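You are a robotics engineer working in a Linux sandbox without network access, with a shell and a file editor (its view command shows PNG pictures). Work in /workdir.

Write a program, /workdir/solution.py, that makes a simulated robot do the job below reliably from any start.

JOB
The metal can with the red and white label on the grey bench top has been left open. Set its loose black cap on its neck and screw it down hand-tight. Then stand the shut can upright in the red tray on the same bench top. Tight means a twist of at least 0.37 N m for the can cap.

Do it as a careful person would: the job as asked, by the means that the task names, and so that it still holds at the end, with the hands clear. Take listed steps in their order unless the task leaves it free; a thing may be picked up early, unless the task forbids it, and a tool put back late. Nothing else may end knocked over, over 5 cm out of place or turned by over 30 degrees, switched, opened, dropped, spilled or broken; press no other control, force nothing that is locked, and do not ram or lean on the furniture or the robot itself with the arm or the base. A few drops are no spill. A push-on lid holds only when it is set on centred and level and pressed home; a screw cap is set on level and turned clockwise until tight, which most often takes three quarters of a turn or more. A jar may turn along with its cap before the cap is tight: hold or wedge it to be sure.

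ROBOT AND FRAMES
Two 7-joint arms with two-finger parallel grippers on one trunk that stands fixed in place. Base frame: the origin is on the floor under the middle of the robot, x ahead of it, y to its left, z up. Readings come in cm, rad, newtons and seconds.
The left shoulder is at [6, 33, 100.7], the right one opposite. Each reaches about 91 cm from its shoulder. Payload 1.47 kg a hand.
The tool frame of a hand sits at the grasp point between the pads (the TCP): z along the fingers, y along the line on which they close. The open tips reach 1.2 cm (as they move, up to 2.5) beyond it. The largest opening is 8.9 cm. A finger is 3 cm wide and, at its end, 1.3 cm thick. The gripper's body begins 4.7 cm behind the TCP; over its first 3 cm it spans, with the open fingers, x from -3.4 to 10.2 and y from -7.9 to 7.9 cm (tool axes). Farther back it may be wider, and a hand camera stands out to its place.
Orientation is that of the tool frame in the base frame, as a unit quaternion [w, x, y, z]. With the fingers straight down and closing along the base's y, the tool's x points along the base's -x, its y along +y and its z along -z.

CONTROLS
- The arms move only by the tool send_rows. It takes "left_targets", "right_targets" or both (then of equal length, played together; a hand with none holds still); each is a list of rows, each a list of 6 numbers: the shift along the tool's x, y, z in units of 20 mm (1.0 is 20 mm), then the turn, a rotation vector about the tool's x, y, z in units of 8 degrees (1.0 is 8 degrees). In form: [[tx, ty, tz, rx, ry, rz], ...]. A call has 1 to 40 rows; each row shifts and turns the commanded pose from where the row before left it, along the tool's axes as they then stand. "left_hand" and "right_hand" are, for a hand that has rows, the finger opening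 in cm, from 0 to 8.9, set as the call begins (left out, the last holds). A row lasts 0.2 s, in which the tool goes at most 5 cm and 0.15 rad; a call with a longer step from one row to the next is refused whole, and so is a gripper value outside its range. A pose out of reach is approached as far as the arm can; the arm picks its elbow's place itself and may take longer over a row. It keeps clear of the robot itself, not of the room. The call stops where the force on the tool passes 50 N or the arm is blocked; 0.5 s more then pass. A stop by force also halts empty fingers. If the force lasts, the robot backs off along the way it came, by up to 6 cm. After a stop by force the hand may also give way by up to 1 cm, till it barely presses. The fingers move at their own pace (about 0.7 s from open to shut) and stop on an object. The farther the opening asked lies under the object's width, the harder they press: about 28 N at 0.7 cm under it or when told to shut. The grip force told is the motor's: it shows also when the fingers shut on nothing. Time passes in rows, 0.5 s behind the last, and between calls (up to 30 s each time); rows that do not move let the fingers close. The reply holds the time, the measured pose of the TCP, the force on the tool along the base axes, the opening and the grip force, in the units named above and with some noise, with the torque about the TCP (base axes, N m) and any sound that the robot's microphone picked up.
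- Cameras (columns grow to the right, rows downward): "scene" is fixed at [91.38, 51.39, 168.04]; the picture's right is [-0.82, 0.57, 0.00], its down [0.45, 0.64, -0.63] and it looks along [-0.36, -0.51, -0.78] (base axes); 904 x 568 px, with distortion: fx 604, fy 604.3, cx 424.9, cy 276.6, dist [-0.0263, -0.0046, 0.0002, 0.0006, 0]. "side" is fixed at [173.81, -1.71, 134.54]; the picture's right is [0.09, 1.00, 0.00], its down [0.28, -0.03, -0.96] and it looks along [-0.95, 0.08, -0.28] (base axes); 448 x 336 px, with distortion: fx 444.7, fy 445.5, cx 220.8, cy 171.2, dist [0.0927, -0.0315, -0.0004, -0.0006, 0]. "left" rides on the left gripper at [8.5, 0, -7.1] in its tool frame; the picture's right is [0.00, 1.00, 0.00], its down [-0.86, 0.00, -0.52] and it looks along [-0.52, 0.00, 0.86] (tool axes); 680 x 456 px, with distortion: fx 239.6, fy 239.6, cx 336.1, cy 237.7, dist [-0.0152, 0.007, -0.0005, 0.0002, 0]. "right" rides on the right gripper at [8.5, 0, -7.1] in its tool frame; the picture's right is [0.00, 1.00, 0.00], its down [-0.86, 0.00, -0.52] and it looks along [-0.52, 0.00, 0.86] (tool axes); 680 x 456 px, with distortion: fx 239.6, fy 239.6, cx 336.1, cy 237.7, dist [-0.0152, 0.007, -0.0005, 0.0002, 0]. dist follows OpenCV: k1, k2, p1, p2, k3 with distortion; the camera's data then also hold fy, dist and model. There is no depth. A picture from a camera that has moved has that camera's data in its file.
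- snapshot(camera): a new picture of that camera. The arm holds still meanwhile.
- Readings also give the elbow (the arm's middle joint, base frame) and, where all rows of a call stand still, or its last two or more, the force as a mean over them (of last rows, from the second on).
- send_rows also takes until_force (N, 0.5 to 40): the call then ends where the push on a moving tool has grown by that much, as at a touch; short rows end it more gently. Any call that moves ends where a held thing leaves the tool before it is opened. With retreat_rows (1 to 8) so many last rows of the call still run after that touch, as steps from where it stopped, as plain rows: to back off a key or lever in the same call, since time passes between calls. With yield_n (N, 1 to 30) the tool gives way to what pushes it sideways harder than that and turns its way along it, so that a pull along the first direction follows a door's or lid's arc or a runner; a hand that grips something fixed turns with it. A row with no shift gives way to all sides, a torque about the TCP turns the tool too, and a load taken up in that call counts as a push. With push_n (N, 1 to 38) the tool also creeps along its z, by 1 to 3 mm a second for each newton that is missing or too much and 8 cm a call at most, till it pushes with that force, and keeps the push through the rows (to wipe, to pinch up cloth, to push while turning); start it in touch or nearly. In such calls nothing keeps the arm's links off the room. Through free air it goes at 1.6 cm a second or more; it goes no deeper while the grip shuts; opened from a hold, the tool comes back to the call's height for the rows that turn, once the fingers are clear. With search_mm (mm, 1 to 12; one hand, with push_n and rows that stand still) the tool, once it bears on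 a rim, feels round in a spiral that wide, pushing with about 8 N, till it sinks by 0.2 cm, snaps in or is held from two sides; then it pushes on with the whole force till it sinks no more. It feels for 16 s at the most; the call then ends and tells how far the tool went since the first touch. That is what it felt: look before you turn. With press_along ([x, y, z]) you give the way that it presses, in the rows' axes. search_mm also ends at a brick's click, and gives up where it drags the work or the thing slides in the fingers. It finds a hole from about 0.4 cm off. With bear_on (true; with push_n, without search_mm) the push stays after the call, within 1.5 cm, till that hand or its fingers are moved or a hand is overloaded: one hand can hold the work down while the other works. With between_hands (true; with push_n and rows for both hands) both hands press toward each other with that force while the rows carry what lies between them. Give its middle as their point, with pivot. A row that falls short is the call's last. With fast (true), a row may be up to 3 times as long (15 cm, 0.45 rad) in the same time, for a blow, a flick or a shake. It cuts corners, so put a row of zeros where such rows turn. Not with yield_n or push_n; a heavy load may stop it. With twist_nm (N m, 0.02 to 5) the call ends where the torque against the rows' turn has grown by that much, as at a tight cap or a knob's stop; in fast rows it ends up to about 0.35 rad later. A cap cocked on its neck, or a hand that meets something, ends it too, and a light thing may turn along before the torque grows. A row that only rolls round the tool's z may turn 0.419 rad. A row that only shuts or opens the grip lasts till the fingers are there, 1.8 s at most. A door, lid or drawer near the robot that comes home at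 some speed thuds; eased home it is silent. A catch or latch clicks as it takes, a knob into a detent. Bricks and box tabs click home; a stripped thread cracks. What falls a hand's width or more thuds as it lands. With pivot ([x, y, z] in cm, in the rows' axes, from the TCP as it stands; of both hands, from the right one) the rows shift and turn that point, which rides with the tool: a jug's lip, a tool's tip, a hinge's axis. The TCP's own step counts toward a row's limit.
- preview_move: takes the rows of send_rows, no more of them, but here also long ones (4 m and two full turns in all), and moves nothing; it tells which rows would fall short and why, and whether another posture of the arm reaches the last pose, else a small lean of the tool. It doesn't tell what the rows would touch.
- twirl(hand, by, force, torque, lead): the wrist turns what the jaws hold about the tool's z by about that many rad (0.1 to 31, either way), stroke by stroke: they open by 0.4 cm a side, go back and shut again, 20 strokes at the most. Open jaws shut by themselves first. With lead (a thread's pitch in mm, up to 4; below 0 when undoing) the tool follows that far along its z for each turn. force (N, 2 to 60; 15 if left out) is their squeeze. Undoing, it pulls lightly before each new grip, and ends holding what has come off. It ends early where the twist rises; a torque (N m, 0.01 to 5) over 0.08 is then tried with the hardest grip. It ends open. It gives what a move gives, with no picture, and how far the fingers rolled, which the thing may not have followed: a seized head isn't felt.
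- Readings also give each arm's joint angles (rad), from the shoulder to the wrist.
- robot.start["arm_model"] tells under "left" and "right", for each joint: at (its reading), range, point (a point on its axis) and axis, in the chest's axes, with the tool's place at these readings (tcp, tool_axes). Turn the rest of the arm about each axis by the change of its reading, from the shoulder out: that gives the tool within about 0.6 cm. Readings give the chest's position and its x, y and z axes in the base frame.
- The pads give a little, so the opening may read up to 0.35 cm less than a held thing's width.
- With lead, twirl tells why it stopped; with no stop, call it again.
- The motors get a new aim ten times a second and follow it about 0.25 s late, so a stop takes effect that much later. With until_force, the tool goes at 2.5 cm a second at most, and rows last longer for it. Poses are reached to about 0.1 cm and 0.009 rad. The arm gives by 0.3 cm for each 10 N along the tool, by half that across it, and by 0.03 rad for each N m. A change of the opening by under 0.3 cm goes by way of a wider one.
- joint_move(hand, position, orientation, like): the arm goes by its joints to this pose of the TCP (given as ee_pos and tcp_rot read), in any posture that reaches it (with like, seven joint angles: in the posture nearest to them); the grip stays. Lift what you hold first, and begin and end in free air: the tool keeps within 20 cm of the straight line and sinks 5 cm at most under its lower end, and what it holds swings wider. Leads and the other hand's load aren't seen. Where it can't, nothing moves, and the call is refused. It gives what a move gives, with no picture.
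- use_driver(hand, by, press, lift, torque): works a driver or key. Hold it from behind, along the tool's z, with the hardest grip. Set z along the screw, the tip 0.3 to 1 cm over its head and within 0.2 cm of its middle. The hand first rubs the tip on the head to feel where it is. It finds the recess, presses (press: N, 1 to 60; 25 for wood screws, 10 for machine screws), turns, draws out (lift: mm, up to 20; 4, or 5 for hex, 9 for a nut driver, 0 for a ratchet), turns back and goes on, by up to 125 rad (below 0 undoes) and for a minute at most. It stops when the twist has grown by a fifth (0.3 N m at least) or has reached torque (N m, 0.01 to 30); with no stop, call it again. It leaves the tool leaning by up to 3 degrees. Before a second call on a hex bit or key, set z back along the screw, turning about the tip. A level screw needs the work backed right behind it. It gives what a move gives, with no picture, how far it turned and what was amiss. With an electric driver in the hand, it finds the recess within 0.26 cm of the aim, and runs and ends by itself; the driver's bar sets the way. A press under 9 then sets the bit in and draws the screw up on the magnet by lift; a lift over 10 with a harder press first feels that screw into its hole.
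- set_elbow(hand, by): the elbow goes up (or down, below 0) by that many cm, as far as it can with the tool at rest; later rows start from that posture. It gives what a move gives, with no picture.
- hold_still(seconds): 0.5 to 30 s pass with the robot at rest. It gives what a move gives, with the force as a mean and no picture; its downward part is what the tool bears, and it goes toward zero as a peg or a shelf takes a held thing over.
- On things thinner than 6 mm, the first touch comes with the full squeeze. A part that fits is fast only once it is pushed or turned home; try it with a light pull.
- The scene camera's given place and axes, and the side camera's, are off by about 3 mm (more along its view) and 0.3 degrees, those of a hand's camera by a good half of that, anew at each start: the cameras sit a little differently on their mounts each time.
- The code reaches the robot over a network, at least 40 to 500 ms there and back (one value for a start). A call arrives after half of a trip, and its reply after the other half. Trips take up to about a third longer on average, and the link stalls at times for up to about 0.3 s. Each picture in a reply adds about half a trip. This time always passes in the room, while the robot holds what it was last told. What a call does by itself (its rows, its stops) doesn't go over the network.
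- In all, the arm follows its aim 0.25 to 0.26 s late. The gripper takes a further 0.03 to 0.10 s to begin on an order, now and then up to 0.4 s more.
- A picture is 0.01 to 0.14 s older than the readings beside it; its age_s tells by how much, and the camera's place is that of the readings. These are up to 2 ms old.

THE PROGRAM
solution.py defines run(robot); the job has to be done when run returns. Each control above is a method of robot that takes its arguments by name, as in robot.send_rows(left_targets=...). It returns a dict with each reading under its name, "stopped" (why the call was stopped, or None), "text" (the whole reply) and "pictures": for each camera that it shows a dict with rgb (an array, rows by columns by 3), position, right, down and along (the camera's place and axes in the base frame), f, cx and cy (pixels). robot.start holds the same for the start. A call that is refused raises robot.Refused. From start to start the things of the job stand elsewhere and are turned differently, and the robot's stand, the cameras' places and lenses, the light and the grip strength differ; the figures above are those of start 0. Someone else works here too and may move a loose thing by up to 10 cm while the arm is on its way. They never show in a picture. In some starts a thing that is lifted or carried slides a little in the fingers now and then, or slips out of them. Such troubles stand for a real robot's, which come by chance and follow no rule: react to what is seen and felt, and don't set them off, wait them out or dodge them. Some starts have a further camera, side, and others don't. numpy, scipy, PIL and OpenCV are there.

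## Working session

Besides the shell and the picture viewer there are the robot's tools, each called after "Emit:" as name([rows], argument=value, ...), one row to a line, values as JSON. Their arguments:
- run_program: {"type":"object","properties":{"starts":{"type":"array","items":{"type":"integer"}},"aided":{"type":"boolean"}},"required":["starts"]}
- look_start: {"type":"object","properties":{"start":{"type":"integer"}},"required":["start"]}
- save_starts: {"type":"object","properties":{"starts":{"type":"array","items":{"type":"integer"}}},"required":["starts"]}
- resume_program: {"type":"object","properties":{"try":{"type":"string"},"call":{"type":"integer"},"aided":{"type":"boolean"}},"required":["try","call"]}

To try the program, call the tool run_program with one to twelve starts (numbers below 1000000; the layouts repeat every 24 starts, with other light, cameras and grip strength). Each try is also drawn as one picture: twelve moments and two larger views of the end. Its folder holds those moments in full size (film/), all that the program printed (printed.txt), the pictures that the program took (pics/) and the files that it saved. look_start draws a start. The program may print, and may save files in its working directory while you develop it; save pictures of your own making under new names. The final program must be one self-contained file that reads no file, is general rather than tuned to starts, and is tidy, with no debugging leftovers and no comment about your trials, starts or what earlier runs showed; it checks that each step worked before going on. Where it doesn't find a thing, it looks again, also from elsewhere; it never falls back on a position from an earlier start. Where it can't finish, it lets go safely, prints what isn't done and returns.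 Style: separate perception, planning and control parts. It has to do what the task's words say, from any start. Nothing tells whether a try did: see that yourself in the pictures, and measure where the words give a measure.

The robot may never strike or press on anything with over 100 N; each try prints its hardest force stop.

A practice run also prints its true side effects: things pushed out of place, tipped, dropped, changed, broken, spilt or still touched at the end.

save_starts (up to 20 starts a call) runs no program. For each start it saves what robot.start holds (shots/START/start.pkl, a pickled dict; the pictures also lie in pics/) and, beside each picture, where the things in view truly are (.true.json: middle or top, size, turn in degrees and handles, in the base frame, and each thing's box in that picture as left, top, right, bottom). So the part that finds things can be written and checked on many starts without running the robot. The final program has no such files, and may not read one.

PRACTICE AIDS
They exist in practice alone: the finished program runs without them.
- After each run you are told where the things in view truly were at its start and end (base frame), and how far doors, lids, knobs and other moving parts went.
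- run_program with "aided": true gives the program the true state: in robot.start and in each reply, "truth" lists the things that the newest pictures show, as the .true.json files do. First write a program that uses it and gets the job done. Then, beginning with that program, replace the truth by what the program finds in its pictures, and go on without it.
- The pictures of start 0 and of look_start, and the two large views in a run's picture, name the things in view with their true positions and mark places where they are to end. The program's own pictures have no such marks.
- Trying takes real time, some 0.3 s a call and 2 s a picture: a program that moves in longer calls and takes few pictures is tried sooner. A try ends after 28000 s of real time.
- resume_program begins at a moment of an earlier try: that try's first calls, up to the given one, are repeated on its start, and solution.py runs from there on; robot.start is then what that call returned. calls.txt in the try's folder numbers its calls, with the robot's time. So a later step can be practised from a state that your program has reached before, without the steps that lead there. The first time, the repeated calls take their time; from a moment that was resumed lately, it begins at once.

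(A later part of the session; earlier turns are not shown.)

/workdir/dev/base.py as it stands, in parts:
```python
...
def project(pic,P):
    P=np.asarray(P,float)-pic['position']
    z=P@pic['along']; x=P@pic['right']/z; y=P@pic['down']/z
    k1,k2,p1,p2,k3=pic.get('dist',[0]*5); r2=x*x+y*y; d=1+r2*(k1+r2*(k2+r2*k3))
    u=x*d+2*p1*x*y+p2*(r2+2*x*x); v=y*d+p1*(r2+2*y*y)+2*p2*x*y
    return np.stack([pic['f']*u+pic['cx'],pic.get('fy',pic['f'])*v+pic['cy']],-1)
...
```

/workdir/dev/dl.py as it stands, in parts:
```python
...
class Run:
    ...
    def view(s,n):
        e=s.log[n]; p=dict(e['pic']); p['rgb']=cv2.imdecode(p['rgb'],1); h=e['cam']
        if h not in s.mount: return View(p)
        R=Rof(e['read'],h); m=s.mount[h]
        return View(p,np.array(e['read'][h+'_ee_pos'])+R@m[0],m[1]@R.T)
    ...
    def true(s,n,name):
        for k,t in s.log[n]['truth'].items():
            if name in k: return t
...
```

```bash
cd /workdir && sed -n 480,900p solution.py
```

```text
                         (20, 12, 6, 4), tolerance=2.0) for guess in red_patches(views, bench)]
    values, support = max(fits, key=lambda fit: fit[1].sum(), default=(None, np.zeros(1)))
    return Tray(values[:3], values[3]) if support.max() > 0.6 else None


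def tray_has_moved(view, tray):
    """Tells if a close view, which may show just a part of the tray, contradicts its place."""
    def sides(values, _):
        outlines = []
        for turn in range(4):
            outward, along = unit(values[3] + 90 * turn), unit(values[3] + 90 * turn + 90)
            camera_offset = (view.position - tray.centre) @ unit(tray.heading + 90 * turn)
            faces_camera = camera_offset > TRAY_HALF[turn % 2] + 2
            half, height = (TRAY_FOOT_HALF, 0.0) if faces_camera else (TRAY_HALF, TRAY_HEIGHT)
            middle = values[:3] + half[turn % 2] * outward + height * UP
            reach = (half[1 - turn % 2] - 1) * along
            outlines.append(segment(middle - reach, middle + reach, outward, 25,
                                    contrast=-1, image="redness", least_step=0.08))
        return outlines

    expected = np.array([*tray.centre, tray.heading])
    in_view = np.mean([view.shows(view.project(side.points), 20) for side in sides(expected, view)])
    if in_view < 0.4:
        return False
    values, support = fit_outlines([view], sides, expected, [2, 2, 0.05, 5], (20, 12, 6, 4), tolerance=2.0)
    return support.mean() < 0.25 * in_view or apart(values, tray.centre) > 2.0


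def find_front_edge(views, bench):
    """The x of the bench's near edge: the one line across that all views put in the same place."""
    grid = Map(0.25)
    votes = 0.0
    for view in views:
        colour, shown = grid.draw(view, np.log(view.rgb + np.float32(25)), bench)
        colour = cv2.GaussianBlur(colour, (0, 0), 1.0)
        colour = np.dstack([colour.mean(2), 3 * (colour[..., 1] - colour[..., 0])])
        step = np.gradient(colour, axis=0) * (shown & (np.abs(grid.y) < 45))[..., None]
        count = (step[..., 0] != 0).sum(1)
        strength = np.linalg.norm(np.clip(step, -0.02, 0.02).sum(1), axis=1) / np.maximum(count, 120)
        votes = votes + np.log(ndimage.maximum_filter1d(strength, 5) + 0.002)
    return float(grid.x[ndimage.gaussian_filter1d(votes, 1.5).argmax(), 0])


def find_bench_height(views):
    """The bench's height, from two views of the tray and of the open can, or None."""
    tray = find_tray(views, USUAL_BENCH_HEIGHT, height_spread=5.0)
    can = tray and find_thing(views, OPEN_CAN, tray.centre[2])
    if can is None:
        return None
    foot, support = fit_body(views, open_can_outlines, can, [1, 1, 1], (8, 5, 3, 2))
    return foot[2] if np.sort(support.mean(1))[-2] > OPEN_CAN.least_support else None


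@dataclass
class Scene:
    """What is on the bench. Places are those of the things' feet."""
    bench: float
    edge: float
    tray: Tray
    can: np.ndarray
    cap: np.ndarray = None   # None once it is on the can


def read_scene(views, bench, edge):
    """What the views show, or None if the tray, the can or its cap is missing."""
    tray = find_tray(views, bench)
    if tray is None:
        return None

    def locate(looks):
        place = find_thing(views, looks, bench)
        if place is not None and tray.contains(place):
            return find_thing(views, looks, bench + TRAY_FLOOR, near=place)
        return place

    can = locate(OPEN_CAN)
    if can is None:
        can = locate(SHUT_CAN)
        return None if can is None else Scene(bench, edge, tray, can)
    cap = locate(LOOSE_CAP)
    return None if cap is None else Scene(bench, edge, tray, can, cap)


# ------------------------------------------------------------------------------------- planning

def hand_rotation(heading, lean):
    """Fingers down (lean 0) to level (lean 90) toward heading, the camera on the outer side."""
    return Rotation.from_euler("ZYZ", [heading, 180 - lean, 180], degrees=True).as_matrix()


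@dataclass
class Pose:
    position: np.ndarray
    heading: float
    lean: float = 0.0

    def shifted(self, back=0.0, up=0.0):
        fingers = hand_rotation(self.heading, self.lean)[:, 2]
        return replace(self, position=self.position - back * fingers + up * UP)

    def at_height(self, height):
        return self.shifted(up=height - self.position[2])


class Reach:
    """How far one arm can stretch, from the lengths of its links."""

    def __init__(self, start, side):
        model = start["arm_model"][side]
        points, tcp = np.array(model["point"]), np.array(model["tcp"])
        fingers = np.array(model["tool_axes"])[2]
        self.shoulder = points[0] @ np.array(start["chest axes"]) + start["chest position"]
        self.length = np.linalg.norm(points[3] - points[1]) + np.linalg.norm(points[5] - points[3])
        self.hand_length = (tcp - points[5]) @ fingers
        self.wrist_offset = np.linalg.norm(np.cross(tcp - points[5], fingers))

    def heading_to(self, place):
        return heading_of(place - self.shoulder)

    def spare(self, position, fingers=-UP):
        """The stretch that is left with the TCP there and the fingers in that direction."""
        back = self.shoulder - position + self.hand_length * fingers
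        across = np.linalg.norm(np.cross(back, fingers)) - self.wrist_offset
        return self.length - np.hypot(back @ fingers, across)


@dataclass
class Block:
    """An obstacle that rises from the bench; its plan is a rectangle, grown by a radius."""
    centre: np.ndarray
    height: float
    radius: float = 0.0
    half: tuple = (0.0, 0.0)
    heading: float = 0.0

    def distance(self, points):
        offset = points - self.centre
        plan = np.abs(offset @ np.array([unit(self.heading), unit(self.heading + 90)]).T) - self.half
        beside = np.linalg.norm(np.maximum(plan, 0), axis=-1) + np.minimum(plan.max(-1), 0)
        return np.maximum(beside - self.radius, offset[..., 2] - self.height)


def can_blocks(can):
    return [Block(can, 13.0, CAN_RADIUS), Block(can, 14.5, 3.1), Block(can, SHUT_HEIGHT, COLLAR_RADIUS)]


def cap_blocks(cap):
    return [] if cap is None else [Block(cap, CAP_HEIGHT, CAP_RADIUS)]


def tray_blocks(tray):
    return [Block(tray.centre, TRAY_HEIGHT, half=TRAY_HALF, heading=tray.heading)]


def wall_blocks(tray):
    return [Block(tray.centre + (TRAY_HALF[turn % 2] - 0.5) * unit(tray.heading + 90 * turn), TRAY_HEIGHT,
                  half=(0.5, TRAY_HALF[1 - turn % 2]), heading=tray.heading + 90 * turn)
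            for turn in range(4)]


def holding_hand_blocks(can, heading):
    return [Block(can - back * unit(heading), height, half=half, heading=heading)
            for back, height, half in ((0.0, 9.0, (1.6, 5.6)), (5.5, 10.0, (3.0, 7.9)),
                                       (17.0, 18.0, (12.5, 5.3)))]


def hand_points(opening):
    """Points that fill the gripper, in the tool frame."""
    inner, knuckle = opening / 2, min(7.9, opening / 2 + 4.1)
    boxes = [((-1.6, 1.6), (inner, inner + 1.3), (-3.0, 1.5)),   # finger
             ((-1.6, 1.6), (inner, knuckle), (-8.0, -3.0)),      # its linkage
             ((-3.7, 3.7), (0.0, 5.3), (-15.0, -4.7)),           # body
             ((-6.0, -3.7), (0.0, 2.2), (-12.5, -7.9)),          # box on the body
             ((3.7, 10.2), (0.0, 2.3), (-12.0, -4.7)),           # camera
             ((-4.5, 4.5), (0.0, 5.0), (-28.0, -15.0))]          # wrist
    half = np.vstack([np.stack(np.meshgrid(*[np.linspace(a, b, int((b - a) / 2.5) + 2) for a, b in box]),
                               -1).reshape(-1, 3) for box in boxes])
    return np.vstack([half, half * [1, -1, 1]])


HAND_POINTS = {opening: hand_points(opening) for opening in (OPEN, HALF_OPEN)}


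def gap(points, blocks):
    return min((float(block.distance(points).min()) for block in blocks), default=np.inf)


def hand_gap(positions, rotation, opening, blocks):
    return gap(np.array(positions)[:, None] + HAND_POINTS[opening] @ rotation.T, blocks)


@dataclass
class Grasp:
    side: str
    heading: float
    lean: float
    height: float        # of the TCP over the thing's foot
    short: float = 0.0   # by how much the TCP stays short of the thing's axis
    room: float = 0.0    # between the hand and what stands nearby

    @property
    def rotation(self):
        return hand_rotation(self.heading, self.lean)

    def pose(self, foot, back=0.0, up=0.0):
        position = foot + self.height * UP - self.short * unit(self.heading)
        return Pose(position, self.heading, self.lean).shifted(back, up)

    def position(self, foot, back=0.0, up=0.0):
        return self.pose(foot, back, up).position


def pinch(side, heading, lean, lowest):
    """A grasp from above in which the fingers' lowest corners come down to that height."""
    sine, cosine = np.sin(np.radians(lean)), np.cos(np.radians(lean))
    return Grasp(side, heading, lean, lowest + TIP_REACH * cosine + PAD_HALF_WIDTH * sine, 0.9 * sine)


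def best_of(scored, least_room):
    """The grasp with the highest score among those that leave that much room, or None."""
    roomy = [(grasp.room + score, grasp) for score, grasp in scored if grasp.room > least_room]
    return max(roomy, key=lambda pair: pair[0])[1] if roomy else None


class Planner:
    """Chooses grasps, places and ways."""

    LEAST_ROOM, AMPLE_ROOM, LEAST_SPARE = 1.2, 3.5, 1.0
    HOLD_HEIGHT, HOLD_LEAN, CAN_APPROACH = 7.0, 83.0, 10.0
    CARRY_HEIGHT, CARRY_HEIGHT_IN_TRAY, CARRY_LEANS = 10.2, 11.0, (55, 60, 65, 70, 75, 80)
    TRAY_LIFT, BESIDE_TRAY = TRAY_HEIGHT + 3.5, 22.0
    CAP_CARRY_HEIGHT, CAP_HOVER_HEIGHT = 22.3, 20.8   # of the TCP over the bench

    def __init__(self, start):
        self.reach = {side: Reach(start, side) for side in ("left", "right")}

    def carry_grasp(self, scene, goal):
        """A grasp of the can's body with which a hand can take it to goal, or None."""
        into_tray, lift = scene.tray.contains(goal), self.carry_height(scene, goal)
        height = self.CARRY_HEIGHT_IN_TRAY if scene.tray.contains(scene.can) else self.CARRY_HEIGHT
        blocks, scored = tray_blocks(scene.tray) + cap_blocks(scene.cap), []
        for side, reach in self.reach.items():
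            farther = max(scene.can, goal, key=lambda place: apart(place, reach.shoulder))
            for lean in self.CARRY_LEANS[:2] if into_tray else self.CARRY_LEANS:
                for turn in range(-50, 51, 10):
                    grasp = Grasp(side, reach.heading_to(farther) + turn, lean, height, 0.6)
                    spare = min(reach.spare(grasp.position(place, up=up), grasp.rotation[:, 2])
                                for place in (scene.can, goal) for up in (0, lift))
                    if spare < self.LEAST_SPARE:
                        continue
                    way = [grasp.position(place, share * self.CAN_APPROACH) for share in (0.0, 0.5, 1.0)
                           for place in ([scene.can] if into_tray else [scene.can, goal])]
                    if not into_tray:
                        way += [grasp.position(place, up=lift) for place in np.linspace(scene.can, goal, 6)]
                    grasp.room = min(hand_gap(way, grasp.rotation, OPEN, blocks), self.LEAST_ROOM + 1)
                    across = abs(farther[1] - reach.shoulder[1])
                    scored.append((0.2 * min(spare, 6) - 0.02 * (abs(turn) + across) - 0.03 * lean, grasp))
        return best_of(scored, 0.4)

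    def hold_grasp(self, scene, can, cap):
        """The left hand's grasp of the can's body from the side, or None."""
        blocks = tray_blocks(scene.tray) + cap_blocks(cap)
        reach, scored = self.reach["left"], []
        for heading in range(-45, 1, 5):
            grasp = Grasp("left", heading, self.HOLD_LEAN, self.HOLD_HEIGHT)
            way = [grasp.position(can, share * self.CAN_APPROACH) for share in (0.0, 0.5, 1.0)]
            wrist = grasp.position(can, reach.hand_length)
            if reach.spare(way[0], grasp.rotation[:, 2]) > self.LEAST_SPARE and wrist[0] < scene.edge - 8:
                grasp.room = min(hand_gap(way, grasp.rotation, OPEN, blocks), self.AMPLE_ROOM)
                scored.append((-0.02 * abs(heading + 25), grasp))
        return best_of(scored, self.LEAST_ROOM)

    def raised(self, side, pose, height):
        """The pose lifted to that height, and drawn toward the shoulder as far as the reach asks."""
        reach, pose = self.reach[side], pose.at_height(height)
        fingers = hand_rotation(pose.heading, pose.lean)[:, 2]
        while reach.spare(pose.position, fingers) < self.LEAST_SPARE:
            pose = replace(pose, position=pose.position - 0.25 * unit(reach.heading_to(pose.position)))
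        return pose

    def overhead(self, place):
        """The nearest to straight above a place that the upright right hand gets, higher than the can."""
        return self.raised("right", Pose(place, 0.0), place[2] + self.CAP_CARRY_HEIGHT).position

    def upright_cap_grasp(self, cap, blocks):
        """The right hand's grasp of the cap from straight above, or None."""
        reach, scored = self.reach["right"], []
        if reach.spare(cap + 6 * UP) < self.LEAST_SPARE:
            return None
        for turn in range(-135, 136, 15):
            grasp = pinch("right", reach.heading_to(cap) + turn, 0, 0.1)
            way = np.linspace(grasp.position(cap), self.overhead(cap), 3)
            grasp.room = min(hand_gap(way, grasp.rotation, HALF_OPEN, blocks), self.AMPLE_ROOM)
            scored.append((-0.003 * abs(turn), grasp))
        return best_of(scored, self.LEAST_ROOM)

    def shifting_cap_grasp(self, scene, goal):
        """A grasp, leaning if need be, with which a hand can take the cap to goal, or None."""
        blocks, scored = tray_blocks(scene.tray) + can_blocks(scene.can), []
        for side, reach in self.reach.items():
            for lean in (0, 15, 25, 35, 45):
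                for turn in range(-135, 136, 15) if lean == 0 else range(-60, 61, 15):
                    grasp = pinch(side, reach.heading_to(scene.cap) + turn, lean, 0.15)
                    way = [*np.linspace(grasp.position(scene.cap), grasp.position(goal), 4),
                           grasp.position(scene.cap, 6), grasp.position(goal, 6)]
                    if min(reach.spare(p + 2 * UP, grasp.rotation[:, 2]) for p in way) > self.LEAST_SPARE:
                        grasp.room = min(hand_gap(way, grasp.rotation, HALF_OPEN, blocks), self.AMPLE_ROOM)
                        scored.append((-0.003 * abs(turn) - 0.03 * lean, grasp))
        return best_of(scored, 0.7 * self.LEAST_ROOM)

    def work_room(self, scene, can, cap):
        """The least room that the hands have if the can is shut at this place; None if it can't be."""
        if self.reach["right"].spare(can + self.CAP_HOVER_HEIGHT * UP) < self.LEAST_SPARE:
            return None
        if cap is not None and apart(can, cap) < 10:
            return None
        hold = self.hold_grasp(scene, can, cap)
        if hold is None or cap is None:
            return hold and hold.room
        blocks = tray_blocks(scene.tray) + can_blocks(can) + holding_hand_blocks(can, hold.heading)
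        pick = self.upright_cap_grasp(cap, blocks)
        return pick and min(pick.room, hold.room)

    def forgives_error(self, scene, place, cap):
        """Tells if the can may be shut even if it is set down a little off that place."""
        return all(self.work_room(scene, place + 0.4 * unit(heading), cap) for heading in (0, 90, 180, 270))

    def work_place(self, scene, cap):
        """The best place for shutting the can with the cap lying there, or None."""
        scored = []
        for depth, y in product(np.arange(CAN_RADIUS + 1, CAN_RADIUS + 8), np.arange(-30.0, 10.0)):
            place = np.array([scene.edge + depth, y, scene.bench])
            spare = self.reach["right"].spare(place + self.CAP_HOVER_HEIGHT * UP)
            if spare > self.LEAST_SPARE and gap(place, tray_blocks(scene.tray)) > CAN_RADIUS + 3:
                way = apart(scene.can, place) + apart(place, scene.tray.centre)
                scored.append((0.6 * min(depth, 8.0) + 0.5 * min(spare, 2.0) - 0.04 * way, place))
        best, best_score = None, -np.inf
        for score, place in sorted(scored, key=lambda pair: -pair[0]):
            if score + self.AMPLE_ROOM <= best_score:
                break
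            room = self.work_room(scene, place, cap) or 0.0
            if (room > self.LEAST_ROOM + 0.5 and score + room > best_score
                    and self.forgives_error(scene, place, cap)):
                best, best_score = place, score + room
        return best

    def parking_places(self, scene, work_place):
        """Places for the cap beside the work place, the nearest to the cap first."""
        places = [np.array([scene.edge + depth, work_place[1] - aside, scene.bench])
                  for depth in (6.0, 8.0, 10.0) for aside in (16.0, 19.0, 22.0)]
        places = [place for place in places if self.reach["right"].spare(place + 6 * UP) > 2.0
                  and self.forgives_error(scene, work_place, place)]
        return sorted(places, key=lambda place: apart(place, scene.cap) - 1.5 * place[0])

    def free_place_for_can(self, scene):
        """A place near the can that leaves room round the cap, or None."""
        places = [scene.can + distance * unit(heading)
                  for distance in (4, 8, 12) for heading in range(0, 360, 20)]
        places = [place for place in places
                  if scene.edge + CAN_RADIUS + 2 < place[0] < max(scene.can[0], scene.edge + 20)
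                  and gap(place, tray_blocks(scene.tray)) > CAN_RADIUS + 2]
        return max(places, key=lambda place: min(apart(place, scene.cap), 18.0)
                   - 0.1 * apart(place, scene.can), default=None)

    def carry_height(self, scene, goal):
        """How high the can has to be lifted to go straight to goal."""
        way = np.linspace(scene.can, goal, 30)

        def crosses(blocks):
            return gap(way, blocks) < min(CAN_RADIUS + 1.0, gap(scene.can, blocks) - 0.3)

        if crosses(wall_blocks(scene.tray)):
            return self.TRAY_LIFT
        return CLEARANCE + CAP_HEIGHT * crosses(cap_blocks(scene.cap))

    def next_place_for_shut_can(self, scene):
        """The tray if the can stands beside it, else a place beside it, or None."""
        tray = scene.tray
        if apart(scene.can, tray.centre) < self.BESIDE_TRAY and self.carry_grasp(scene, tray.floor_centre):
            return tray.floor_centre
        places = [tray.centre + distance * unit(heading)
                  for distance in np.arange(14.0, self.BESIDE_TRAY - 1) for heading in range(100, 300, 10)]
        places = [place for place in places if place[0] > scene.edge + CAN_RADIUS + 2
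                  and gap(place, tray_blocks(tray)) > CAN_RADIUS + 3]
        places.sort(key=lambda place: apart(place, tray.centre) + 0.2 * apart(place, scene.can)
                    - 0.5 * min(place[0] - scene.edge, 15) + self.carry_height(scene, place))
        return next((place for place in places if self.carry_grasp(scene, place)
                     and self.carry_grasp(replace(scene, can=place), tray.floor_centre)), None)

    def tray_grasp(self, scene, home):
        """A grasp of a wall with which a hand can draw the tray home, and where it leads; or None."""
        tray, scored = scene.tray, []
        blocks, turn = wall_blocks(tray) + can_blocks(scene.can), tray_turn(tray, home)
        for wall, (side, reach) in product(wall_blocks(tray), self.reach.items()):
            for share, lean in product((-1, 0, 1), (0, 15, 30)):
                spot = wall.centre + share * (wall.half[1] - 4.5) * unit(wall.heading + 90)
                goal = home.centre + Rotation.from_euler("z", turn, degrees=True).apply(spot - tray.centre)
                askew = (wall.heading - reach.heading_to(spot)) % 180 - 90
                grasp = Grasp(side, reach.heading_to(spot) + askew, lean, TRAY_HEIGHT - 0.3)
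                way = [grasp.position(spot, back) for back in (0, 4, 8, 12)]
                spare = min(reach.spare(place + up * UP, grasp.rotation[:, 2])
                            for place in (way[0], grasp.position(goal)) for up in (0, 8))
                if spare > self.LEAST_SPARE + 1:
                    grasp.room = min(hand_gap(way, grasp.rotation, HALF_OPEN, blocks), 2.0)
                    score = grasp.room + 0.1 * min(spare, 10) - 0.02 * (abs(askew) + lean + spot[0])
                    end = replace(grasp, heading=grasp.heading + turn).pose(goal)
                    if grasp.room > 0.8:
                        scored.append((score, (grasp, spot, end)))
        return max(scored, key=lambda pair: pair[0])[1] if scored else None


def tray_turn(tray, home):
    """By how much the tray has to turn to stand as it did at home."""
    return (home.heading - tray.heading + 90) % 180 - 90


# -------------------------------------------------------------------------------------- control

class Setback(Exception):
    """A step has not gone as planned."""
```

```bash
cd /workdir && sed -n 900,1363p solution.py
```

```text
class Slip(Setback):
    """A held thing has slid far in the fingers, or out of them."""


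def required(found, trouble):
    if found is None:
        raise Setback(trouble)
    return found


class Hand:
    """One arm with its gripper and its camera."""

    STILL = [0.0] * 6
    ELBOW_OUT = [-1.7, 1.5, 2.4, 2.0, -1.2, 1.5, 0.0]   # joint angles
    MOST_SLIDE = 6.0   # by which a held can may have sunk in the fingers

    def __init__(self, robot, readings, side, reach):
        self.robot, self.readings, self.side, self.reach = robot, readings, side, reach
        self.mount = camera_mount(robot.start["pictures"][side], self.position, self.rotation)
        self.taken_at = None   # the pose in which it took what it holds
        self.taken_width = 0.0  # the opening then
        self.highest = 0.0     # how high it has carried that

    def reading(self, name):
        return np.array(self.readings[f"{self.side}_{name}"])

    @property
    def position(self):
        return self.reading("ee_pos")

    @property
    def rotation(self):
        return Rotation.from_quat(np.roll(self.reading("tcp_rot"), -1)).as_matrix()

    @property
    def pose(self):
        _, across, fingers = self.rotation.T
        forward = self.reach.heading_to(self.position)
        heading = forward + (heading_of(across) + 270 - forward) % 360 - 180
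        return Pose(self.position, heading, np.degrees(np.arctan2(fingers @ unit(heading), -fingers[2])))

    @property
    def width(self):
        return float(self.reading("width"))

    def look(self):
        picture = self.robot.snapshot(camera=self.side)["pictures"][self.side]
        place, axes = self.mount
        return View(picture, self.position + self.rotation @ place, axes @ self.rotation.T)

    def call(self, control, **arguments):
        """Runs one of the robot's controls; returns why it stopped early, or None."""
        reply = getattr(self.robot, control)(**arguments)
        self.readings.update(reply)
        return reply["stopped"]

    def send(self, rows, opening=None, **options):
        if opening is not None:
            options[f"{self.side}_hand"] = opening
        for first in range(0, len(rows), 40):
            stopped = self.call("send_rows", **{f"{self.side}_targets": rows[first:first + 40]}, **options)
            if stopped:
                return stopped
        return None

    def rows(self, way, step):
        """The rows that lead straight from pose to pose, at most step cm each."""
        rows, frame = [], self.rotation
        for start, goal in zip((self.pose, *way), way):
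            angles = [(pose.heading, pose.lean) for pose in (start, goal)]
            count = 1 + int(max(np.linalg.norm(goal.position - start.position) / step,
                                np.linalg.norm(np.subtract(*angles)) / max(6.5, step)))
            shift = (goal.position - start.position) / count
            for heading, lean in np.linspace(*angles, count + 1)[1:]:
                turn = Rotation.from_matrix(frame.T @ hand_rotation(heading, lean))
                rows.append([*(shift @ frame / 2), *(turn.as_rotvec(degrees=True) / 8)])
                frame = hand_rotation(heading, lean)
        return np.array(rows).tolist()

    def swing_to(self, pose, like):
        """Goes to a pose by its joints, into the posture nearest to those joint angles."""
        quaternion = np.roll(Rotation.from_matrix(hand_rotation(pose.heading, pose.lean)).as_quat(), 1)
        self.call("joint_move", hand=self.side, position=pose.position.tolist(),
                  orientation=quaternion.tolist(), like=like)

    def rest(self, pose):
        """Takes up the posture with the elbow out at the side, which keeps the wrist well bent."""
        self.swing_to(pose, self.ELBOW_OUT)
        drop = self.reading("elbow")[2] - self.reach.shoulder[2] - 3.5
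        if abs(drop) > 2:
            self.call("set_elbow", hand=self.side, by=-drop)

    def can_follow(self, way):
        preview = self.robot.preview_move(**{f"{self.side}_targets": self.rows(way, step=25)})
        return "every row is in reach" in preview["text"]

    def line_up(self, start, *way):
        """Goes to start, in free air, in a posture from which the arm can follow the whole way."""
        if start.lean < 70:
            self.move(start)
            if self.can_follow(way):
                return
        outward = np.radians(self.reach.heading_to(start.position)) * (1 if self.side == "right" else -1)
        for swivel in (0.0, -0.9, 0.9):   # with the elbow up, as level fingers need it
            with suppress(self.robot.Refused):
                self.swing_to(start, [outward + swivel, 0.5, -swivel, 1.5, 0.0, 0.5, 0.0])
                if self.can_follow(way):
                    return
        raise Setback(f"the {self.side} arm cannot follow the planned way")

    def move(self, *way, step=3.0, **options):
        """Goes straight from pose to pose; returns why it stopped early, or None."""
        return self.send(self.rows(way, step), **options)

    def go(self, *way, within=0.4, **options):
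        """Goes along the poses and makes sure that it is at the last, still holding what it held."""
        goal = way[-1]
        if self.taken_at:
            self.highest = max(self.highest, *(pose.position[2] for pose in way))
        for poses in [way] + 4 * [[goal]]:
            stopped = self.move(*poses, **options)
            self.check_hold()
            miss = np.linalg.norm(goal.position - self.position)
            if stopped or miss < within or miss > 3:
                break
        if miss > within + 0.3:
            raise Setback(f"the {self.side} hand did not get through: {stopped or 'out of reach'}")

    def has_slipped(self):
        return self.taken_at is not None and self.width < self.taken_width - 0.6

    def check_hold(self):
        if self.has_slipped():
            raise Slip(f"what the {self.side} hand held has slipped")

    def touch_down(self, depth):
        """Sinks gently by at most that depth; tells if it met something."""
        return self.move(self.pose.shifted(up=-depth), step=0.3, until_force=3) is not None

    def take(self, widths, thing):
        """Shuts the fingers and makes sure that they hold something of about that width."""
        self.send([self.STILL] * 4, opening=0.0)
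        if not widths[0] < self.width < widths[1]:
            raise Setback(f"the {self.side} hand missed the {thing}")
        self.taken_at, self.taken_width, self.highest = self.pose, self.width, self.position[2]

    def let_go(self):
        self.taken_at = None
        self.send([self.STILL] * 3, opening=OPEN if self.width > HALF_OPEN - 1 else HALF_OPEN)

    def put_down(self, pose, slack):
        """Lowers what it holds and lets go if it comes to stand within slack of the hand's pose."""
        self.move(pose.shifted(up=-slack), step=0.5, until_force=3)
        self.check_hold()
        slide = self.position[2] - pose.position[2]
        if not -slack + 0.1 < slide < self.MOST_SLIDE:
            raise Setback("it did not come to stand where it should")
        self.let_go()
        if slide > 2.0:
            raise Slip(f"what the {self.side} hand held had slid by {slide:.0f} cm")

    def put_back(self):
        """Sets down what it still holds and lets go: where it took it, or close by if it hangs low."""
        if self.taken_at and self.width > 1.0 and self.highest > self.taken_at.position[2]:
            goal, distance = self.taken_at, apart(self.position, self.taken_at.position)
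            if self.has_slipped() and distance > 3:
                aside = (self.position - goal.position) * [1, 1, 0] * (1 - 3 / distance)
                goal = replace(goal, position=goal.position + aside)
            self.move(self.pose.at_height(self.highest), step=1.0)
            self.move(goal.at_height(self.highest), step=2.0)
            if self.width > 1.0:
                self.move(goal.shifted(up=-0.5), step=0.5, until_force=3)
        if self.taken_at or self.width < HALF_OPEN - 1:
            self.let_go()


class Job:
    """The steps of the job, and the choice of the next one."""

    MOST_ROUNDS, MOST_REPEATS = 20, 3
    FREE_AIR = 30.0   # over the bench: from this height on, an arm may swing by its joints
    VIEWPOINTS = [{"right": Pose(np.array([54.0, -20.0, 116.0]), 15, 42),
                   "left": Pose(np.array([54.0, 24.0, 116.0]), -10, 42)},
                  {"right": Pose(np.array([66.0, -32.0, 116.0]), 10, 35),
                   "left": Pose(np.array([52.0, 44.0, 116.0]), -5, 42)},
                  {"right": Pose(np.array([52.0, -2.0, 116.0]), 25, 42),
                   "left": Pose(np.array([68.0, 36.0, 116.0]), 0, 35)},
                  {"right": Pose(np.array([54.0, -42.0, 116.0]), 10, 42),
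                   "left": Pose(np.array([70.0, 4.0, 116.0]), -15, 38)}]
    RESTS = {"right": Pose(np.array([50.0, -48.0, 118.0]), 25, 45),
             "left": Pose(np.array([50.0, 48.0, 118.0]), -25, 45)}
    CAP_WIDTHS, BODY_WIDTHS = (3.8, 4.5), (7.2, 8.3)
    SEAT_HEADING, SEATED_HEIGHT = 75.0, 15.9   # the hand's heading; the height of the cap's foot

    def __init__(self, robot):
        self.robot = robot
        self.planner = Planner(robot.start)
        readings = dict(robot.start)
        self.hands = {side: Hand(robot, readings, side, self.planner.reach[side])
                      for side in ("right", "left")}
        self.left, self.right = self.hands["left"], self.hands["right"]
        self.bench = self.edge = None
        self.tight = False
        self.set_down = False   # whether the can was last set down gently
        self.tray_home = None   # where the tray stood before a slipping can may have pushed it
        self.undone = "the cap is not screwed tight and the can is not in the tray"

    def run(self):
        setbacks = []
        self.clear_hands()
        for _ in range(self.MOST_ROUNDS):
            try:
                if not self.next_step(self.survey()):
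                    print("Done: the can is shut tight and stands in the tray.")
                    return
                setbacks.clear()
            except (Setback, self.robot.Refused) as setback:
                print(f"Setback: {setback}")
                if not isinstance(setback, Slip):
                    setbacks.append(str(setback))
            self.clear_hands()
            if setbacks and setbacks.count(setbacks[-1]) == self.MOST_REPEATS:
                break
        print(f"Not done: {self.undone}.")

    def next_step(self, scene):
        """Takes the step that the scene calls for; tells if there was one."""
        home = self.tray_home or scene.tray
        if scene.cap is not None or not self.tight:
            self.undone = "the cap is not screwed tight and the can is not in the tray"
            if self.planner.work_room(scene, scene.can, scene.cap):
                self.shut_can(scene)
            else:
                self.make_room(scene)
        elif not (scene.tray.contains(scene.can) and self.set_down):
            self.undone = "the can is shut tight, but it does not stand in the tray"
            self.move_can(scene, required(self.planner.next_place_for_shut_can(scene),
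                                          "there is no way into the tray"))
        elif apart(scene.tray.centre, home.centre) > 3 or abs(tray_turn(scene.tray, home)) > 18:
            self.undone = "the shut can stands in the tray, but the tray is not back in its place"
            self.move_tray(scene, home)
        else:
            return False
        return True

    def clear_hands(self):
        """Both hands let go, draw back along their fingers and go to rest, each on its own side."""
        for side, hand in self.hands.items():
            try:
                hand.put_back()
                if self.bench is not None and hand.position[2] < self.bench + self.FREE_AIR - 1:
                    hand.move(hand.pose.shifted(back=8), step=1.5)
                    hand.move(hand.pose.shifted(up=max(self.bench + 25 - hand.position[2], 0)))
                    hand.move(self.RESTS[side], opening=OPEN)
                hand.rest(self.RESTS[side])
            except self.robot.Refused as refusal:
                print(f"The {side} hand could not go to rest: {refusal}")

    def line_up(self, side, *way):
        """Brings a hand over the first pose of its way, the other one at rest unless it is holding."""
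        hand, other = (self.left, self.right) if side == "left" else (self.right, self.left)
        if not other.taken_at:
            other.go(self.RESTS[other.side])
        hand.line_up(self.planner.raised(side, way[0], self.bench + self.FREE_AIR), *way)
        return hand

    # ---- looking

    def survey(self):
        """Finds all things, from further viewpoints if the first don't show them."""
        views = []
        for viewpoints in self.VIEWPOINTS:
            for side, hand in self.hands.items():
                hand.go(viewpoints[side])
            views += [hand.look() for hand in self.hands.values()]
            if self.bench is None:
                self.bench = find_bench_height(views)
                if self.bench is None:
                    continue
                first_views = [View(picture) for picture in self.robot.start["pictures"].values()]
                self.edge = find_front_edge(views + first_views, self.bench)
            scene = read_scene(views, self.bench, self.edge)
            if scene is not None:
                return scene
        raise Setback("could not find the can, its cap or the tray")

    @staticmethod
    def confirm(view, looks, place, thing):
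        """Where the view shows a thing, provided that it is still about at that place."""
        found = find_thing([view], looks, place[2], near=place, height_spread=0.1)
        if found is None or apart(found, place) > 1.2:
            raise Setback(f"the {thing} is no longer where it was")
        return found

    # ---- moving things

    def make_room(self, scene):
        """Moves the can or the cap so that both hands can work on the can."""
        planner = self.planner
        place = planner.work_place(scene, scene.cap)
        if place is None and scene.cap is not None:
            place = required(planner.work_place(scene, None), "there is no room to work in")
            for parking in planner.parking_places(scene, place):
                grasp = planner.shifting_cap_grasp(scene, parking)
                if grasp is not None:
                    self.move_cap(scene, grasp, parking)
                    return
            place = planner.free_place_for_can(scene)
        self.move_can(scene, required(place, "there is no room to work in"))

    def take_can(self, grasp, scene, *onward):
        """Takes hold of the can's body from the side and leaves it standing; returns its place."""
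        back, can, shut = self.planner.CAN_APPROACH, scene.can, scene.cap is None
        lookout = grasp.pose(can, back + 4, up=0.3 * grasp.lean - 13)
        hand = self.line_up(grasp.side, lookout, grasp.pose(can, back), grasp.pose(can), *onward)
        hand.go(lookout, opening=OPEN)
        can = self.confirm(hand.look(), SHUT_CAN if shut else OPEN_CAN, can, "can")
        hand.go(grasp.pose(can, back))
        view = hand.look()
        can = required(refine_can_from_side(view, can, shut), "the can is no longer where it was")
        if tray_has_moved(view, scene.tray):
            raise Setback("the tray is no longer where it was")
        hand.go(grasp.pose(can, back=7), within=0.15)
        hand.go(grasp.pose(can), within=0.2, step=1.0, until_force=4)
        hand.take(self.BODY_WIDTHS, "can")
        return can

    def move_can(self, scene, goal):
        grasp = required(self.planner.carry_grasp(scene, goal), "the can cannot be grasped")
        hand, lift = self.hands[grasp.side], self.planner.carry_height(scene, goal)
        over_goal = grasp.pose(goal, up=lift)
        can = self.take_can(grasp, scene, grasp.pose(scene.can, up=lift), over_goal, grasp.pose(goal))
        self.set_down = False
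        over_wall = lift > TRAY_HEIGHT
        step = 2.5 if over_wall else 1.5
        try:
            hand.go(grasp.pose(can, up=lift), within=0.7, step=step)
            lifted = can + hand.position - hand.taken_at.position
            if over_wall and scene.cap is None and shut_can_hangs_low(hand.look(), lifted):
                raise Slip("the can has slid down in the fingers")
            hand.go(over_goal, within=0.7, step=step)
            hand.put_down(grasp.pose(goal), slack=0.8)
        except Slip:
            self.tray_home = self.tray_home or scene.tray
            raise
        self.set_down = True

    def move_tray(self, scene, home):
        """Draws the tray over the bench by one of its walls."""
        grasp, spot, goal = required(self.planner.tray_grasp(scene, home), "the tray cannot be grasped")
        hand = self.line_up(grasp.side, grasp.pose(spot, back=12), grasp.pose(spot), goal)
        hand.go(grasp.pose(spot, back=12), grasp.pose(spot, back=4), opening=HALF_OPEN, step=2.0)
        hand.go(grasp.pose(spot), step=0.5, until_force=4)
        hand.take((-1.0, 1.5), "tray")
        hand.go(goal.shifted(up=0.3), step=0.5, until_force=10)
        hand.let_go()

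    def take_cap(self, grasp, cap, above):
        """Picks the cap up, coming from the pose above, and feels the bench; returns where it lay."""
        hand = self.hands[grasp.side]
        hand.go(above, opening=HALF_OPEN)
        cap = self.confirm(hand.look(), LOOSE_CAP, cap, "cap")
        hand.go(grasp.pose(cap, back=5), step=2.0)
        cap = self.confirm(hand.look(), LOOSE_CAP, cap, "cap")
        hand.go(grasp.pose(cap, back=0.3), within=0.15, step=0.5, until_force=3)
        if not hand.touch_down(1.5):
            raise Setback("the fingers did not reach the bench")
        felt_bench = hand.position[2] - HALF_OPEN_TIP_REACH
        hand.go(hand.pose.shifted(up=0.4), within=0.15)
        hand.take(self.CAP_WIDTHS, "cap")
        if grasp.lean == 0:
            self.bench = felt_bench
        return cap

    def move_cap(self, scene, grasp, goal):
        above = grasp.pose(scene.cap, back=self.planner.CAP_CARRY_HEIGHT)
        hand = self.line_up(grasp.side, above, grasp.pose(scene.cap), grasp.pose(goal))
        cap = self.take_cap(grasp, scene.cap, above)
        there = replace(hand.pose, position=hand.position + goal - cap)
        hand.go(hand.pose.shifted(up=CLEARANCE), step=0.5)
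        hand.go(there.shifted(up=CLEARANCE), step=1.5)
        hand.put_down(there, slack=0.6)

    # ---- shutting the can

    def shut_can(self, scene):
        self.tight = False
        hold = self.planner.hold_grasp(scene, scene.can, scene.cap)
        can = self.take_can(hold, scene)
        if scene.cap is None:
            can = self.look_down_on(can, SHUT_CAN)
        else:
            blocks = tray_blocks(scene.tray) + can_blocks(can) + holding_hand_blocks(can, hold.heading)
            grasp = required(self.planner.upright_cap_grasp(scene.cap, blocks), "no room round the cap")
            above = Pose(self.planner.overhead(scene.cap), grasp.heading)
            can = self.look_down_on(can, OPEN_CAN, above, grasp.pose(scene.cap), above,
                                    grasp.pose(can, up=CAN_HEIGHT))
            cap = self.take_cap(grasp, scene.cap, above)
            can[2] = cap[2] = self.bench
            overhang = cap - self.right.position
            overhang -= (overhang @ self.right.rotation[:, 1]) * self.right.rotation[:, 1]
            on_rim = Pose(can + CAN_HEIGHT * UP - overhang, grasp.heading)
            self.right.go(above, on_rim.shifted(up=1.5), step=3.5)
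            self.seat_cap(can, on_rim, overhang)
        self.screw_cap(can)
        self.tight = True

    def look_down_on(self, can, looks, *onward):
        """The can's place, as the upright right hand sees it with its camera straight above."""
        beside = can - self.right.mount[0][0] * unit(self.SEAT_HEADING)
        lookout = Pose(self.planner.overhead(beside), self.SEAT_HEADING)
        hand = self.line_up("right", lookout, *onward, Pose(can + CAN_HEIGHT * UP, self.SEAT_HEADING))
        hand.go(lookout, within=0.25, step=2.0)
        return self.confirm(hand.look(), looks, can, "can")

    def seat_cap(self, can, on_rim, overhang):
        """Lowers the held cap till it sits over the neck; overhang leads from the TCP to its foot."""
        hand = self.right
        for _ in range(2):
            hand.move(on_rim.shifted(up=-1.2), step=0.5, until_force=3)
            hand.send([hand.STILL] * 5, push_n=8, search_mm=5)
            hand.check_hold()
            expected = hand.position + overhang
            height = cap_foot_height(hand.look(), expected) or expected[2]
            if height - can[2] < self.SEATED_HEIGHT + 0.45:
                hand.let_go()
                return
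            hand.go(hand.pose.at_height(on_rim.position[2] + 1.5), step=0.5)
            if height - expected[2] > 0.5:
                break
            hand.go(on_rim.shifted(up=1.5), within=0.12, step=0.5)
        raise Setback("the cap did not go over the neck")

    def screw_cap(self, can):
        """Runs the seated cap down its thread, then tightens it while the twist is measured."""
        hand = self.right
        grip = can + (self.SEATED_HEIGHT - 0.1 + TIP_REACH) * UP
        hand.go(Pose(grip, self.SEAT_HEADING), within=0.15, step=0.5)
        if not any(hand.call("twirl", hand="right", by=2 * np.pi, force=20, torque=0.3, lead=4)
                   for _ in range(3)):
            raise Setback("the cap turns without getting tight")
        hand.go(Pose(grip - 0.25 * UP, self.SEAT_HEADING), within=0.15, opening=HALF_OPEN)
        hand.take(self.CAP_WIDTHS, "cap")
        twist = 0.0
        for _ in range(20):
            hand.send([[0, 0, 0, 0, 0, 3 / 8]] + [hand.STILL] * 3)
            twist = max(twist, hand.reading("torque")[2])
            if twist > AIMED_TORQUE:
                break
        shut = can + (SHUT_HEIGHT - CAP_HEIGHT) * UP
        height = cap_foot_height(hand.look(), shut) or shut[2]
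        hand.let_go()
        if twist < TIGHT_TORQUE + 0.1:
            raise Setback(f"the twist rose to only {twist:.2f} N m")
        if height > shut[2] + 0.5:
            raise Setback("the cap has jammed before it was right down")
        print(f"The cap is tightened to {twist:.2f} N m.")


def run(robot):
    Job(robot).run()
```

```bash
cd /workdir/dev && cat exp19.py debug.py dl.py; cat build.sh brief.sh; ls ../runs/040_start50; cat ../runs/040_start50/printed.txt | head -40
```

```text
class Stop(BaseException): pass
def experiment(spy):
    job=Job(spy); rng=np.random.default_rng(int(abs(spy.start['left_ee_pos'][0]*100)))
    go=job.right.go; n=[0]
    def fake_go(*way,**kw):
        h=job.right
        if kw.get('step')==3.5 and h.taken_at:
            rows=h.rows(way,3.5); k=int(rng.integers(3,len(rows)+1))
            h.send(rows[:k]); p=h.position
            h.send(rows[k:k+2]+[h.STILL]*8,opening=HALF_OPEN); spy.hold_still(seconds=3)
            h.taken_at=None; job.clear_hands(); 
            views=[]
            for vp in job.VIEWPOINTS[:2]:
                for side,hand in job.hands.items(): hand.go(vp[side])
                views+=[hand.look() for hand in job.hands.values()]
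            t=spy.known['can cap']; c=spy.known['empty cement can']
            print('DROP row',k,'of',len(rows),'at',p,'->',t['centre'],'tilt',t['tilt'],'can',c['centre'])
            n[0]+=1
            if t['tilt']>20 or n[0]>=3: raise Stop
            raise Slip('fake')
        go(*way,**kw)
    job.right.go=fake_go
    try: job.run()
    except Stop: pass


# ---- development wrapper
import pickle, time, traceback
np.set_printoptions(precision=2, suppress=True, linewidth=200)
_LOG = []
_OUT = open('log.txt', 'w'); _print = print
def dbg(*a): _print(*a, file=_OUT, flush=True)
def print(*a): _print(*a); dbg(*a)
class _Spy:
    def __init__(s, robot):
        s.r = robot; s.start = robot.start; s.Refused = robot.Refused; s.known = {}; s.n = 0; s.last = dict(robot.start); s.said = {}
        s.note(robot.start)
    def note(s, rep):
        for t in rep.get('truth', []) or []:
            if 'can' in t['name'] or 'red parts' in t['name']:
                s.known[t['name']] = t
                key = (t['centre'], t.get('tilt'), t.get('yaw'))
                old = s.said.get(t['name'])
                if old is None or np.abs(np.subtract(old[0], key[0])).max() > 0.15 or abs((old[1] or 0) - (key[1] or 0)) > 1 or abs(((old[2] or 0) - (key[2] or 0) + 180) % 360 - 180) > 2:
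                    s.said[t['name']] = key; dbg('        TRUE', t['name'][-8:], *key)
    def __getattr__(s, name):
        def f(**kw):
            s.n += 1
            rep = getattr(s.r, name)(**kw)
            if name == 'snapshot':
                p = dict(rep['pictures'][kw['camera']]); p['rgb'] = cv2.imencode('.png', p['rgb'])[1]
                dbg(f'  #{s.n} snap', kw['camera']); s.note(rep)
                _LOG.append(dict(n=s.n, cam=kw['camera'], pic=p, truth=dict(s.known), read={k: v for k, v in s.last.items() if k.startswith(('left_', 'right_'))}))
                return rep
            if name == 'preview_move':
                s.n -= 1; dbg('      preview', rep['text'][:300].replace('\n', ' ')); return rep
            s.last = rep
            h = kw.get('hand') or ('left' if 'left_targets' in kw else 'right')
            opts = {k: v for k, v in kw.items() if not k.endswith('targets') and k not in ('hand', 'position', 'orientation', 'like')}
            extra = [l for l in rep['text'].split('\n') if 'sound' in l.lower() or 'heard' in l.lower() or name == 'twirl' and not l.startswith(('left_', 'right_', 'chest', 't:'))]
            dbg(f"  #{s.n} [{rep['t']:.0f}] {h[0]} {name[:5]} {len(kw.get(h + '_targets', []))} {opts or ''} p={np.array(rep[h + '_ee_pos'])} F={np.array(rep[h + '_wrist_force']).round(0)} Tz={rep[h + '_torque'][2]} w={rep[h + '_width']} q={np.array(rep[h + '_joint angles']).round(1)} ez={rep[h + '_elbow'][2]:.0f} {str(rep['stopped'] or '')[:90]} {extra or ''}")
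            s.note(rep)
            return rep
        return f
def _traced(name):
    g = globals()[name]
    def f(*a, **k):
        t0 = time.process_time(); out = g(*a, **k)
        dbg(f'      {name} ->', out, f'({time.process_time() - t0:.1f}s)')
        return out
    globals()[name] = f
for _n in ('read_scene', 'find_bench_height', 'cap_foot_height', 'refine_can_from_side', 'find_thing', 'find_tray', 'tray_has_moved', 'shut_can_hangs_low'): _traced(_n)
def _step(name):
    g = getattr(Job, name)
    def f(*a, **k):
        dbg('==', name); return g(*a, **k)
    setattr(Job, name, f)
for _n in [n for n in ('survey', 'move_can', 'move_cap', 'move_tray', 'take_can', 'take_cap', 'seat_cap', 'screw_cap', 'clear_hands', 'right_can', 'turn_cap_over') if hasattr(Job, n)]: _step(_n)
_run = run
def run(robot):
    try:
        (globals().get('experiment') or _run)(_Spy(robot))
    finally:
        pickle.dump(dict(log=_LOG, start={k: v for k, v in robot.start.items() if k != 'truth'}), open('data.pkl', 'wb'))
import pickle,glob,cv2,numpy as np,json,sys
exec(open('/workdir/dev/p0_head.py').read()+open('/workdir/dev/p1_see.py').read()+open('/workdir/dev/p2_find.py').read()+open('/workdir/dev/p3_plan.py').read())
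np.set_printoptions(precision=2,suppress=True,linewidth=150)
def Rof(read,h):
    return Rotation.from_quat(np.roll(read[h+'_tcp_rot'],-1)).as_matrix()
class Run:
    def __init__(s,name):
        D=pickle.load(open(glob.glob(f'/workdir/runs/{name}')[0]+'/data.pkl','rb')); s.start=D['start']; s.log={e['n']:e for e in D['log']}
        s.mount={h:camera_mount(s.start['pictures'][h],np.array(s.start[h+'_ee_pos']),Rof(s.start,h)) for h in ('left','right')}
    def view(s,n):
        e=s.log[n]; p=dict(e['pic']); p['rgb']=cv2.imdecode(p['rgb'],1); h=e['cam']
        if h not in s.mount: return View(p)
        R=Rof(e['read'],h); m=s.mount[h]
        return View(p,np.array(e['read'][h+'_ee_pos'])+R@m[0],m[1]@R.T)
    def tcp(s,n): e=s.log[n]; return np.array(e['read'][e['cam']+'_ee_pos'])
    def true(s,n,name):
        for k,t in s.log[n]['truth'].items():
            if name in k: return t
def draw(view,outlines,box=None,scale=3,reach=3):
    im=cv2.resize(view.rgb[...,::-1],None,fx=scale,fy=scale,interpolation=cv2.INTER_CUBIC)
    for o in outlines:
        px=view.project(o.points); e,_,f=find_edge_points(view,o,reach)
        for a,b,ok in zip(px,e,f):
            cv2.circle(im,tuple(((a+.5)*scale).astype(int)),1,(0,255,0),-1)
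            if ok: cv2.circle(im,tuple(((b+.5)*scale).astype(int)),1,(0,0,255),-1)
    if box is not None:
        c=view.project(box[0]); r=box[1]
        im=cv2.getRectSubPix(im,(2*r*scale,2*r*scale),tuple(map(float,(c+.5)*scale)))
    return im
#!/bin/sh
cd /workdir/dev
cat p0_head.py p1_see.py p2_find.py p3_plan.py p4_control.py > ../solution.py
[ "$1" = debug ] && cat debug.py >> ../solution.py
[ -n "$2" ] && cat $2 >> ../solution.py
python3 -m pyflakes ../solution.py 2>/dev/null; python3 -c "import ast;ast.parse(open('../solution.py').read())"; wc -l ../solution.py
#!/bin/sh
for d in /workdir/runs/$1*; do echo "--- $(basename $d)"; grep -h "^Setback\|^Done\|^Not done\|tightened\|^== move\|^== seat\|^== stand\|^== right\|^== turn\|search_mm\|Error\|Traceback" $d/log.txt | cut -c1-150 | sed 's/^  #[0-9]* \[[0-9]*\] r send_ 5//' | tr '\n' '|' ; echo; done
calls.txt
data.pkl
film
film.png
log.txt
pics
printed.txt
solution.py
DROP row 8 of 11 at [ 70.14 -19.37 101.92] -> [72.4, -15.5, 80.8] tilt 180 can [68.1, -11.3, 88.4]
```

```bash
cd /workdir/dev && grep -h DROP ../runs/040_*/printed.txt; cat > v11.py <<'E'
from dl import *
tiles=[]
for s in range(48,60):
    r=Run(f'040_start{s}')
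    ns=sorted(r.log)[-4:]
    t=r.true(ns[-1],'can cap'); c=np.array(t['centre'])
    row=[]
    for n in ns:
        v=r.view(n); p=v.project(c)
        im=cv2.getRectSubPix(v.rgb[...,::-1],(50,50),tuple(map(float,np.clip(p,0,[679,455]))))
        im=cv2.resize(im,None,fx=3,fy=3,interpolation=cv2.INTER_CUBIC)
        cv2.putText(im,f"{s} {t['tilt']}",(2,12),0,0.4,(0,255,255))
        row.append(im)
    tiles.append(np.hstack(row))
cv2.imwrite('/tmp/drop.png',np.hstack([np.vstack(tiles[:6]),np.vstack(tiles[6:])]))
E
python3 v11.py
```

```text
DROP row 8 of 11 at [ 68.46 -14.94 101.65] -> [68.4, -14.9, 100.0] tilt 0 can [66.0, -7.0, 88.4]
DROP row 6 of 11 at [ 67.12 -24.81 102.47] -> [68.3, -34.6, 80.8] tilt 180 can [58.4, -11.5, 88.4]
DROP row 8 of 11 at [ 70.14 -19.37 101.92] -> [72.4, -15.5, 80.8] tilt 180 can [68.1, -11.3, 88.4]
DROP row 8 of 11 at [ 65.66  -9.31 101.56] -> [60.5, -12.8, 80.8] tilt 180 can [63.2, -0.9, 88.4]
DROP row 5 of 10 at [ 69.76 -15.52  99.01] -> [67.3, -21.7, 80.8] tilt 0 can [64.7, -2.9, 88.4]
DROP row 7 of 12 at [ 66.78 -18.64 102.28] -> [65.5, -14.5, 80.8] tilt 180 can [64.7, -2.9, 88.4]
DROP row 7 of 12 at [ 66.37 -17.31 101.92] -> [66.1, -17.0, 80.8] tilt 0 can [63.3, -2.1, 88.4]
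DROP row 5 of 11 at [ 66.01 -16.79  98.88] -> [65.2, -19.3, 80.8] tilt 0 can [63.4, -2.1, 88.4]
DROP row 11 of 11 at [ 63.49  -2.07 100.81] -> [63.4, -2.1, 96.6] tilt 0 can [63.4, -2.1, 88.4]
DROP row 4 of 11 at [ 67.24 -19.85  95.68] -> [71.3, -25.3, 80.8] tilt 0 can [64.1, -3.1, 88.4]
DROP row 3 of 13 at [ 71.36 -25.35  92.62] -> [71.4, -25.4, 80.8] tilt 0 can [64.2, -3.1, 88.4]
DROP row 4 of 13 at [ 71.49 -25.26  95.53] -> [71.0, -24.7, 80.8] tilt 0 can [64.2, -3.1, 88.4]
DROP row 9 of 11 at [ 69.25 -16.28 101.44] -> [74.9, -21.5, 80.8] tilt 180 can [67.9, -10.9, 88.4]
DROP row 8 of 10 at [ 68.24 -13.69 101.81] -> [67.3, -16.0, 82.1] tilt 90 can [66.0, -7.0, 88.4]
DROP row 5 of 11 at [ 70.59 -20.2   98.69] -> [71.6, -17.8, 80.8] tilt 180 can [66.2, -6.8, 88.4]
DROP row 6 of 11 at [ 65.48 -31.16 102.47] -> [56.8, -25.7, 80.8] tilt 180 can [63.3, -15.0, 88.4]
DROP row 6 of 11 at [ 71.3  -25.17 102.59] -> [68.6, -37.7, 80.8] tilt 180 can [67.9, -10.9, 88.4]
```

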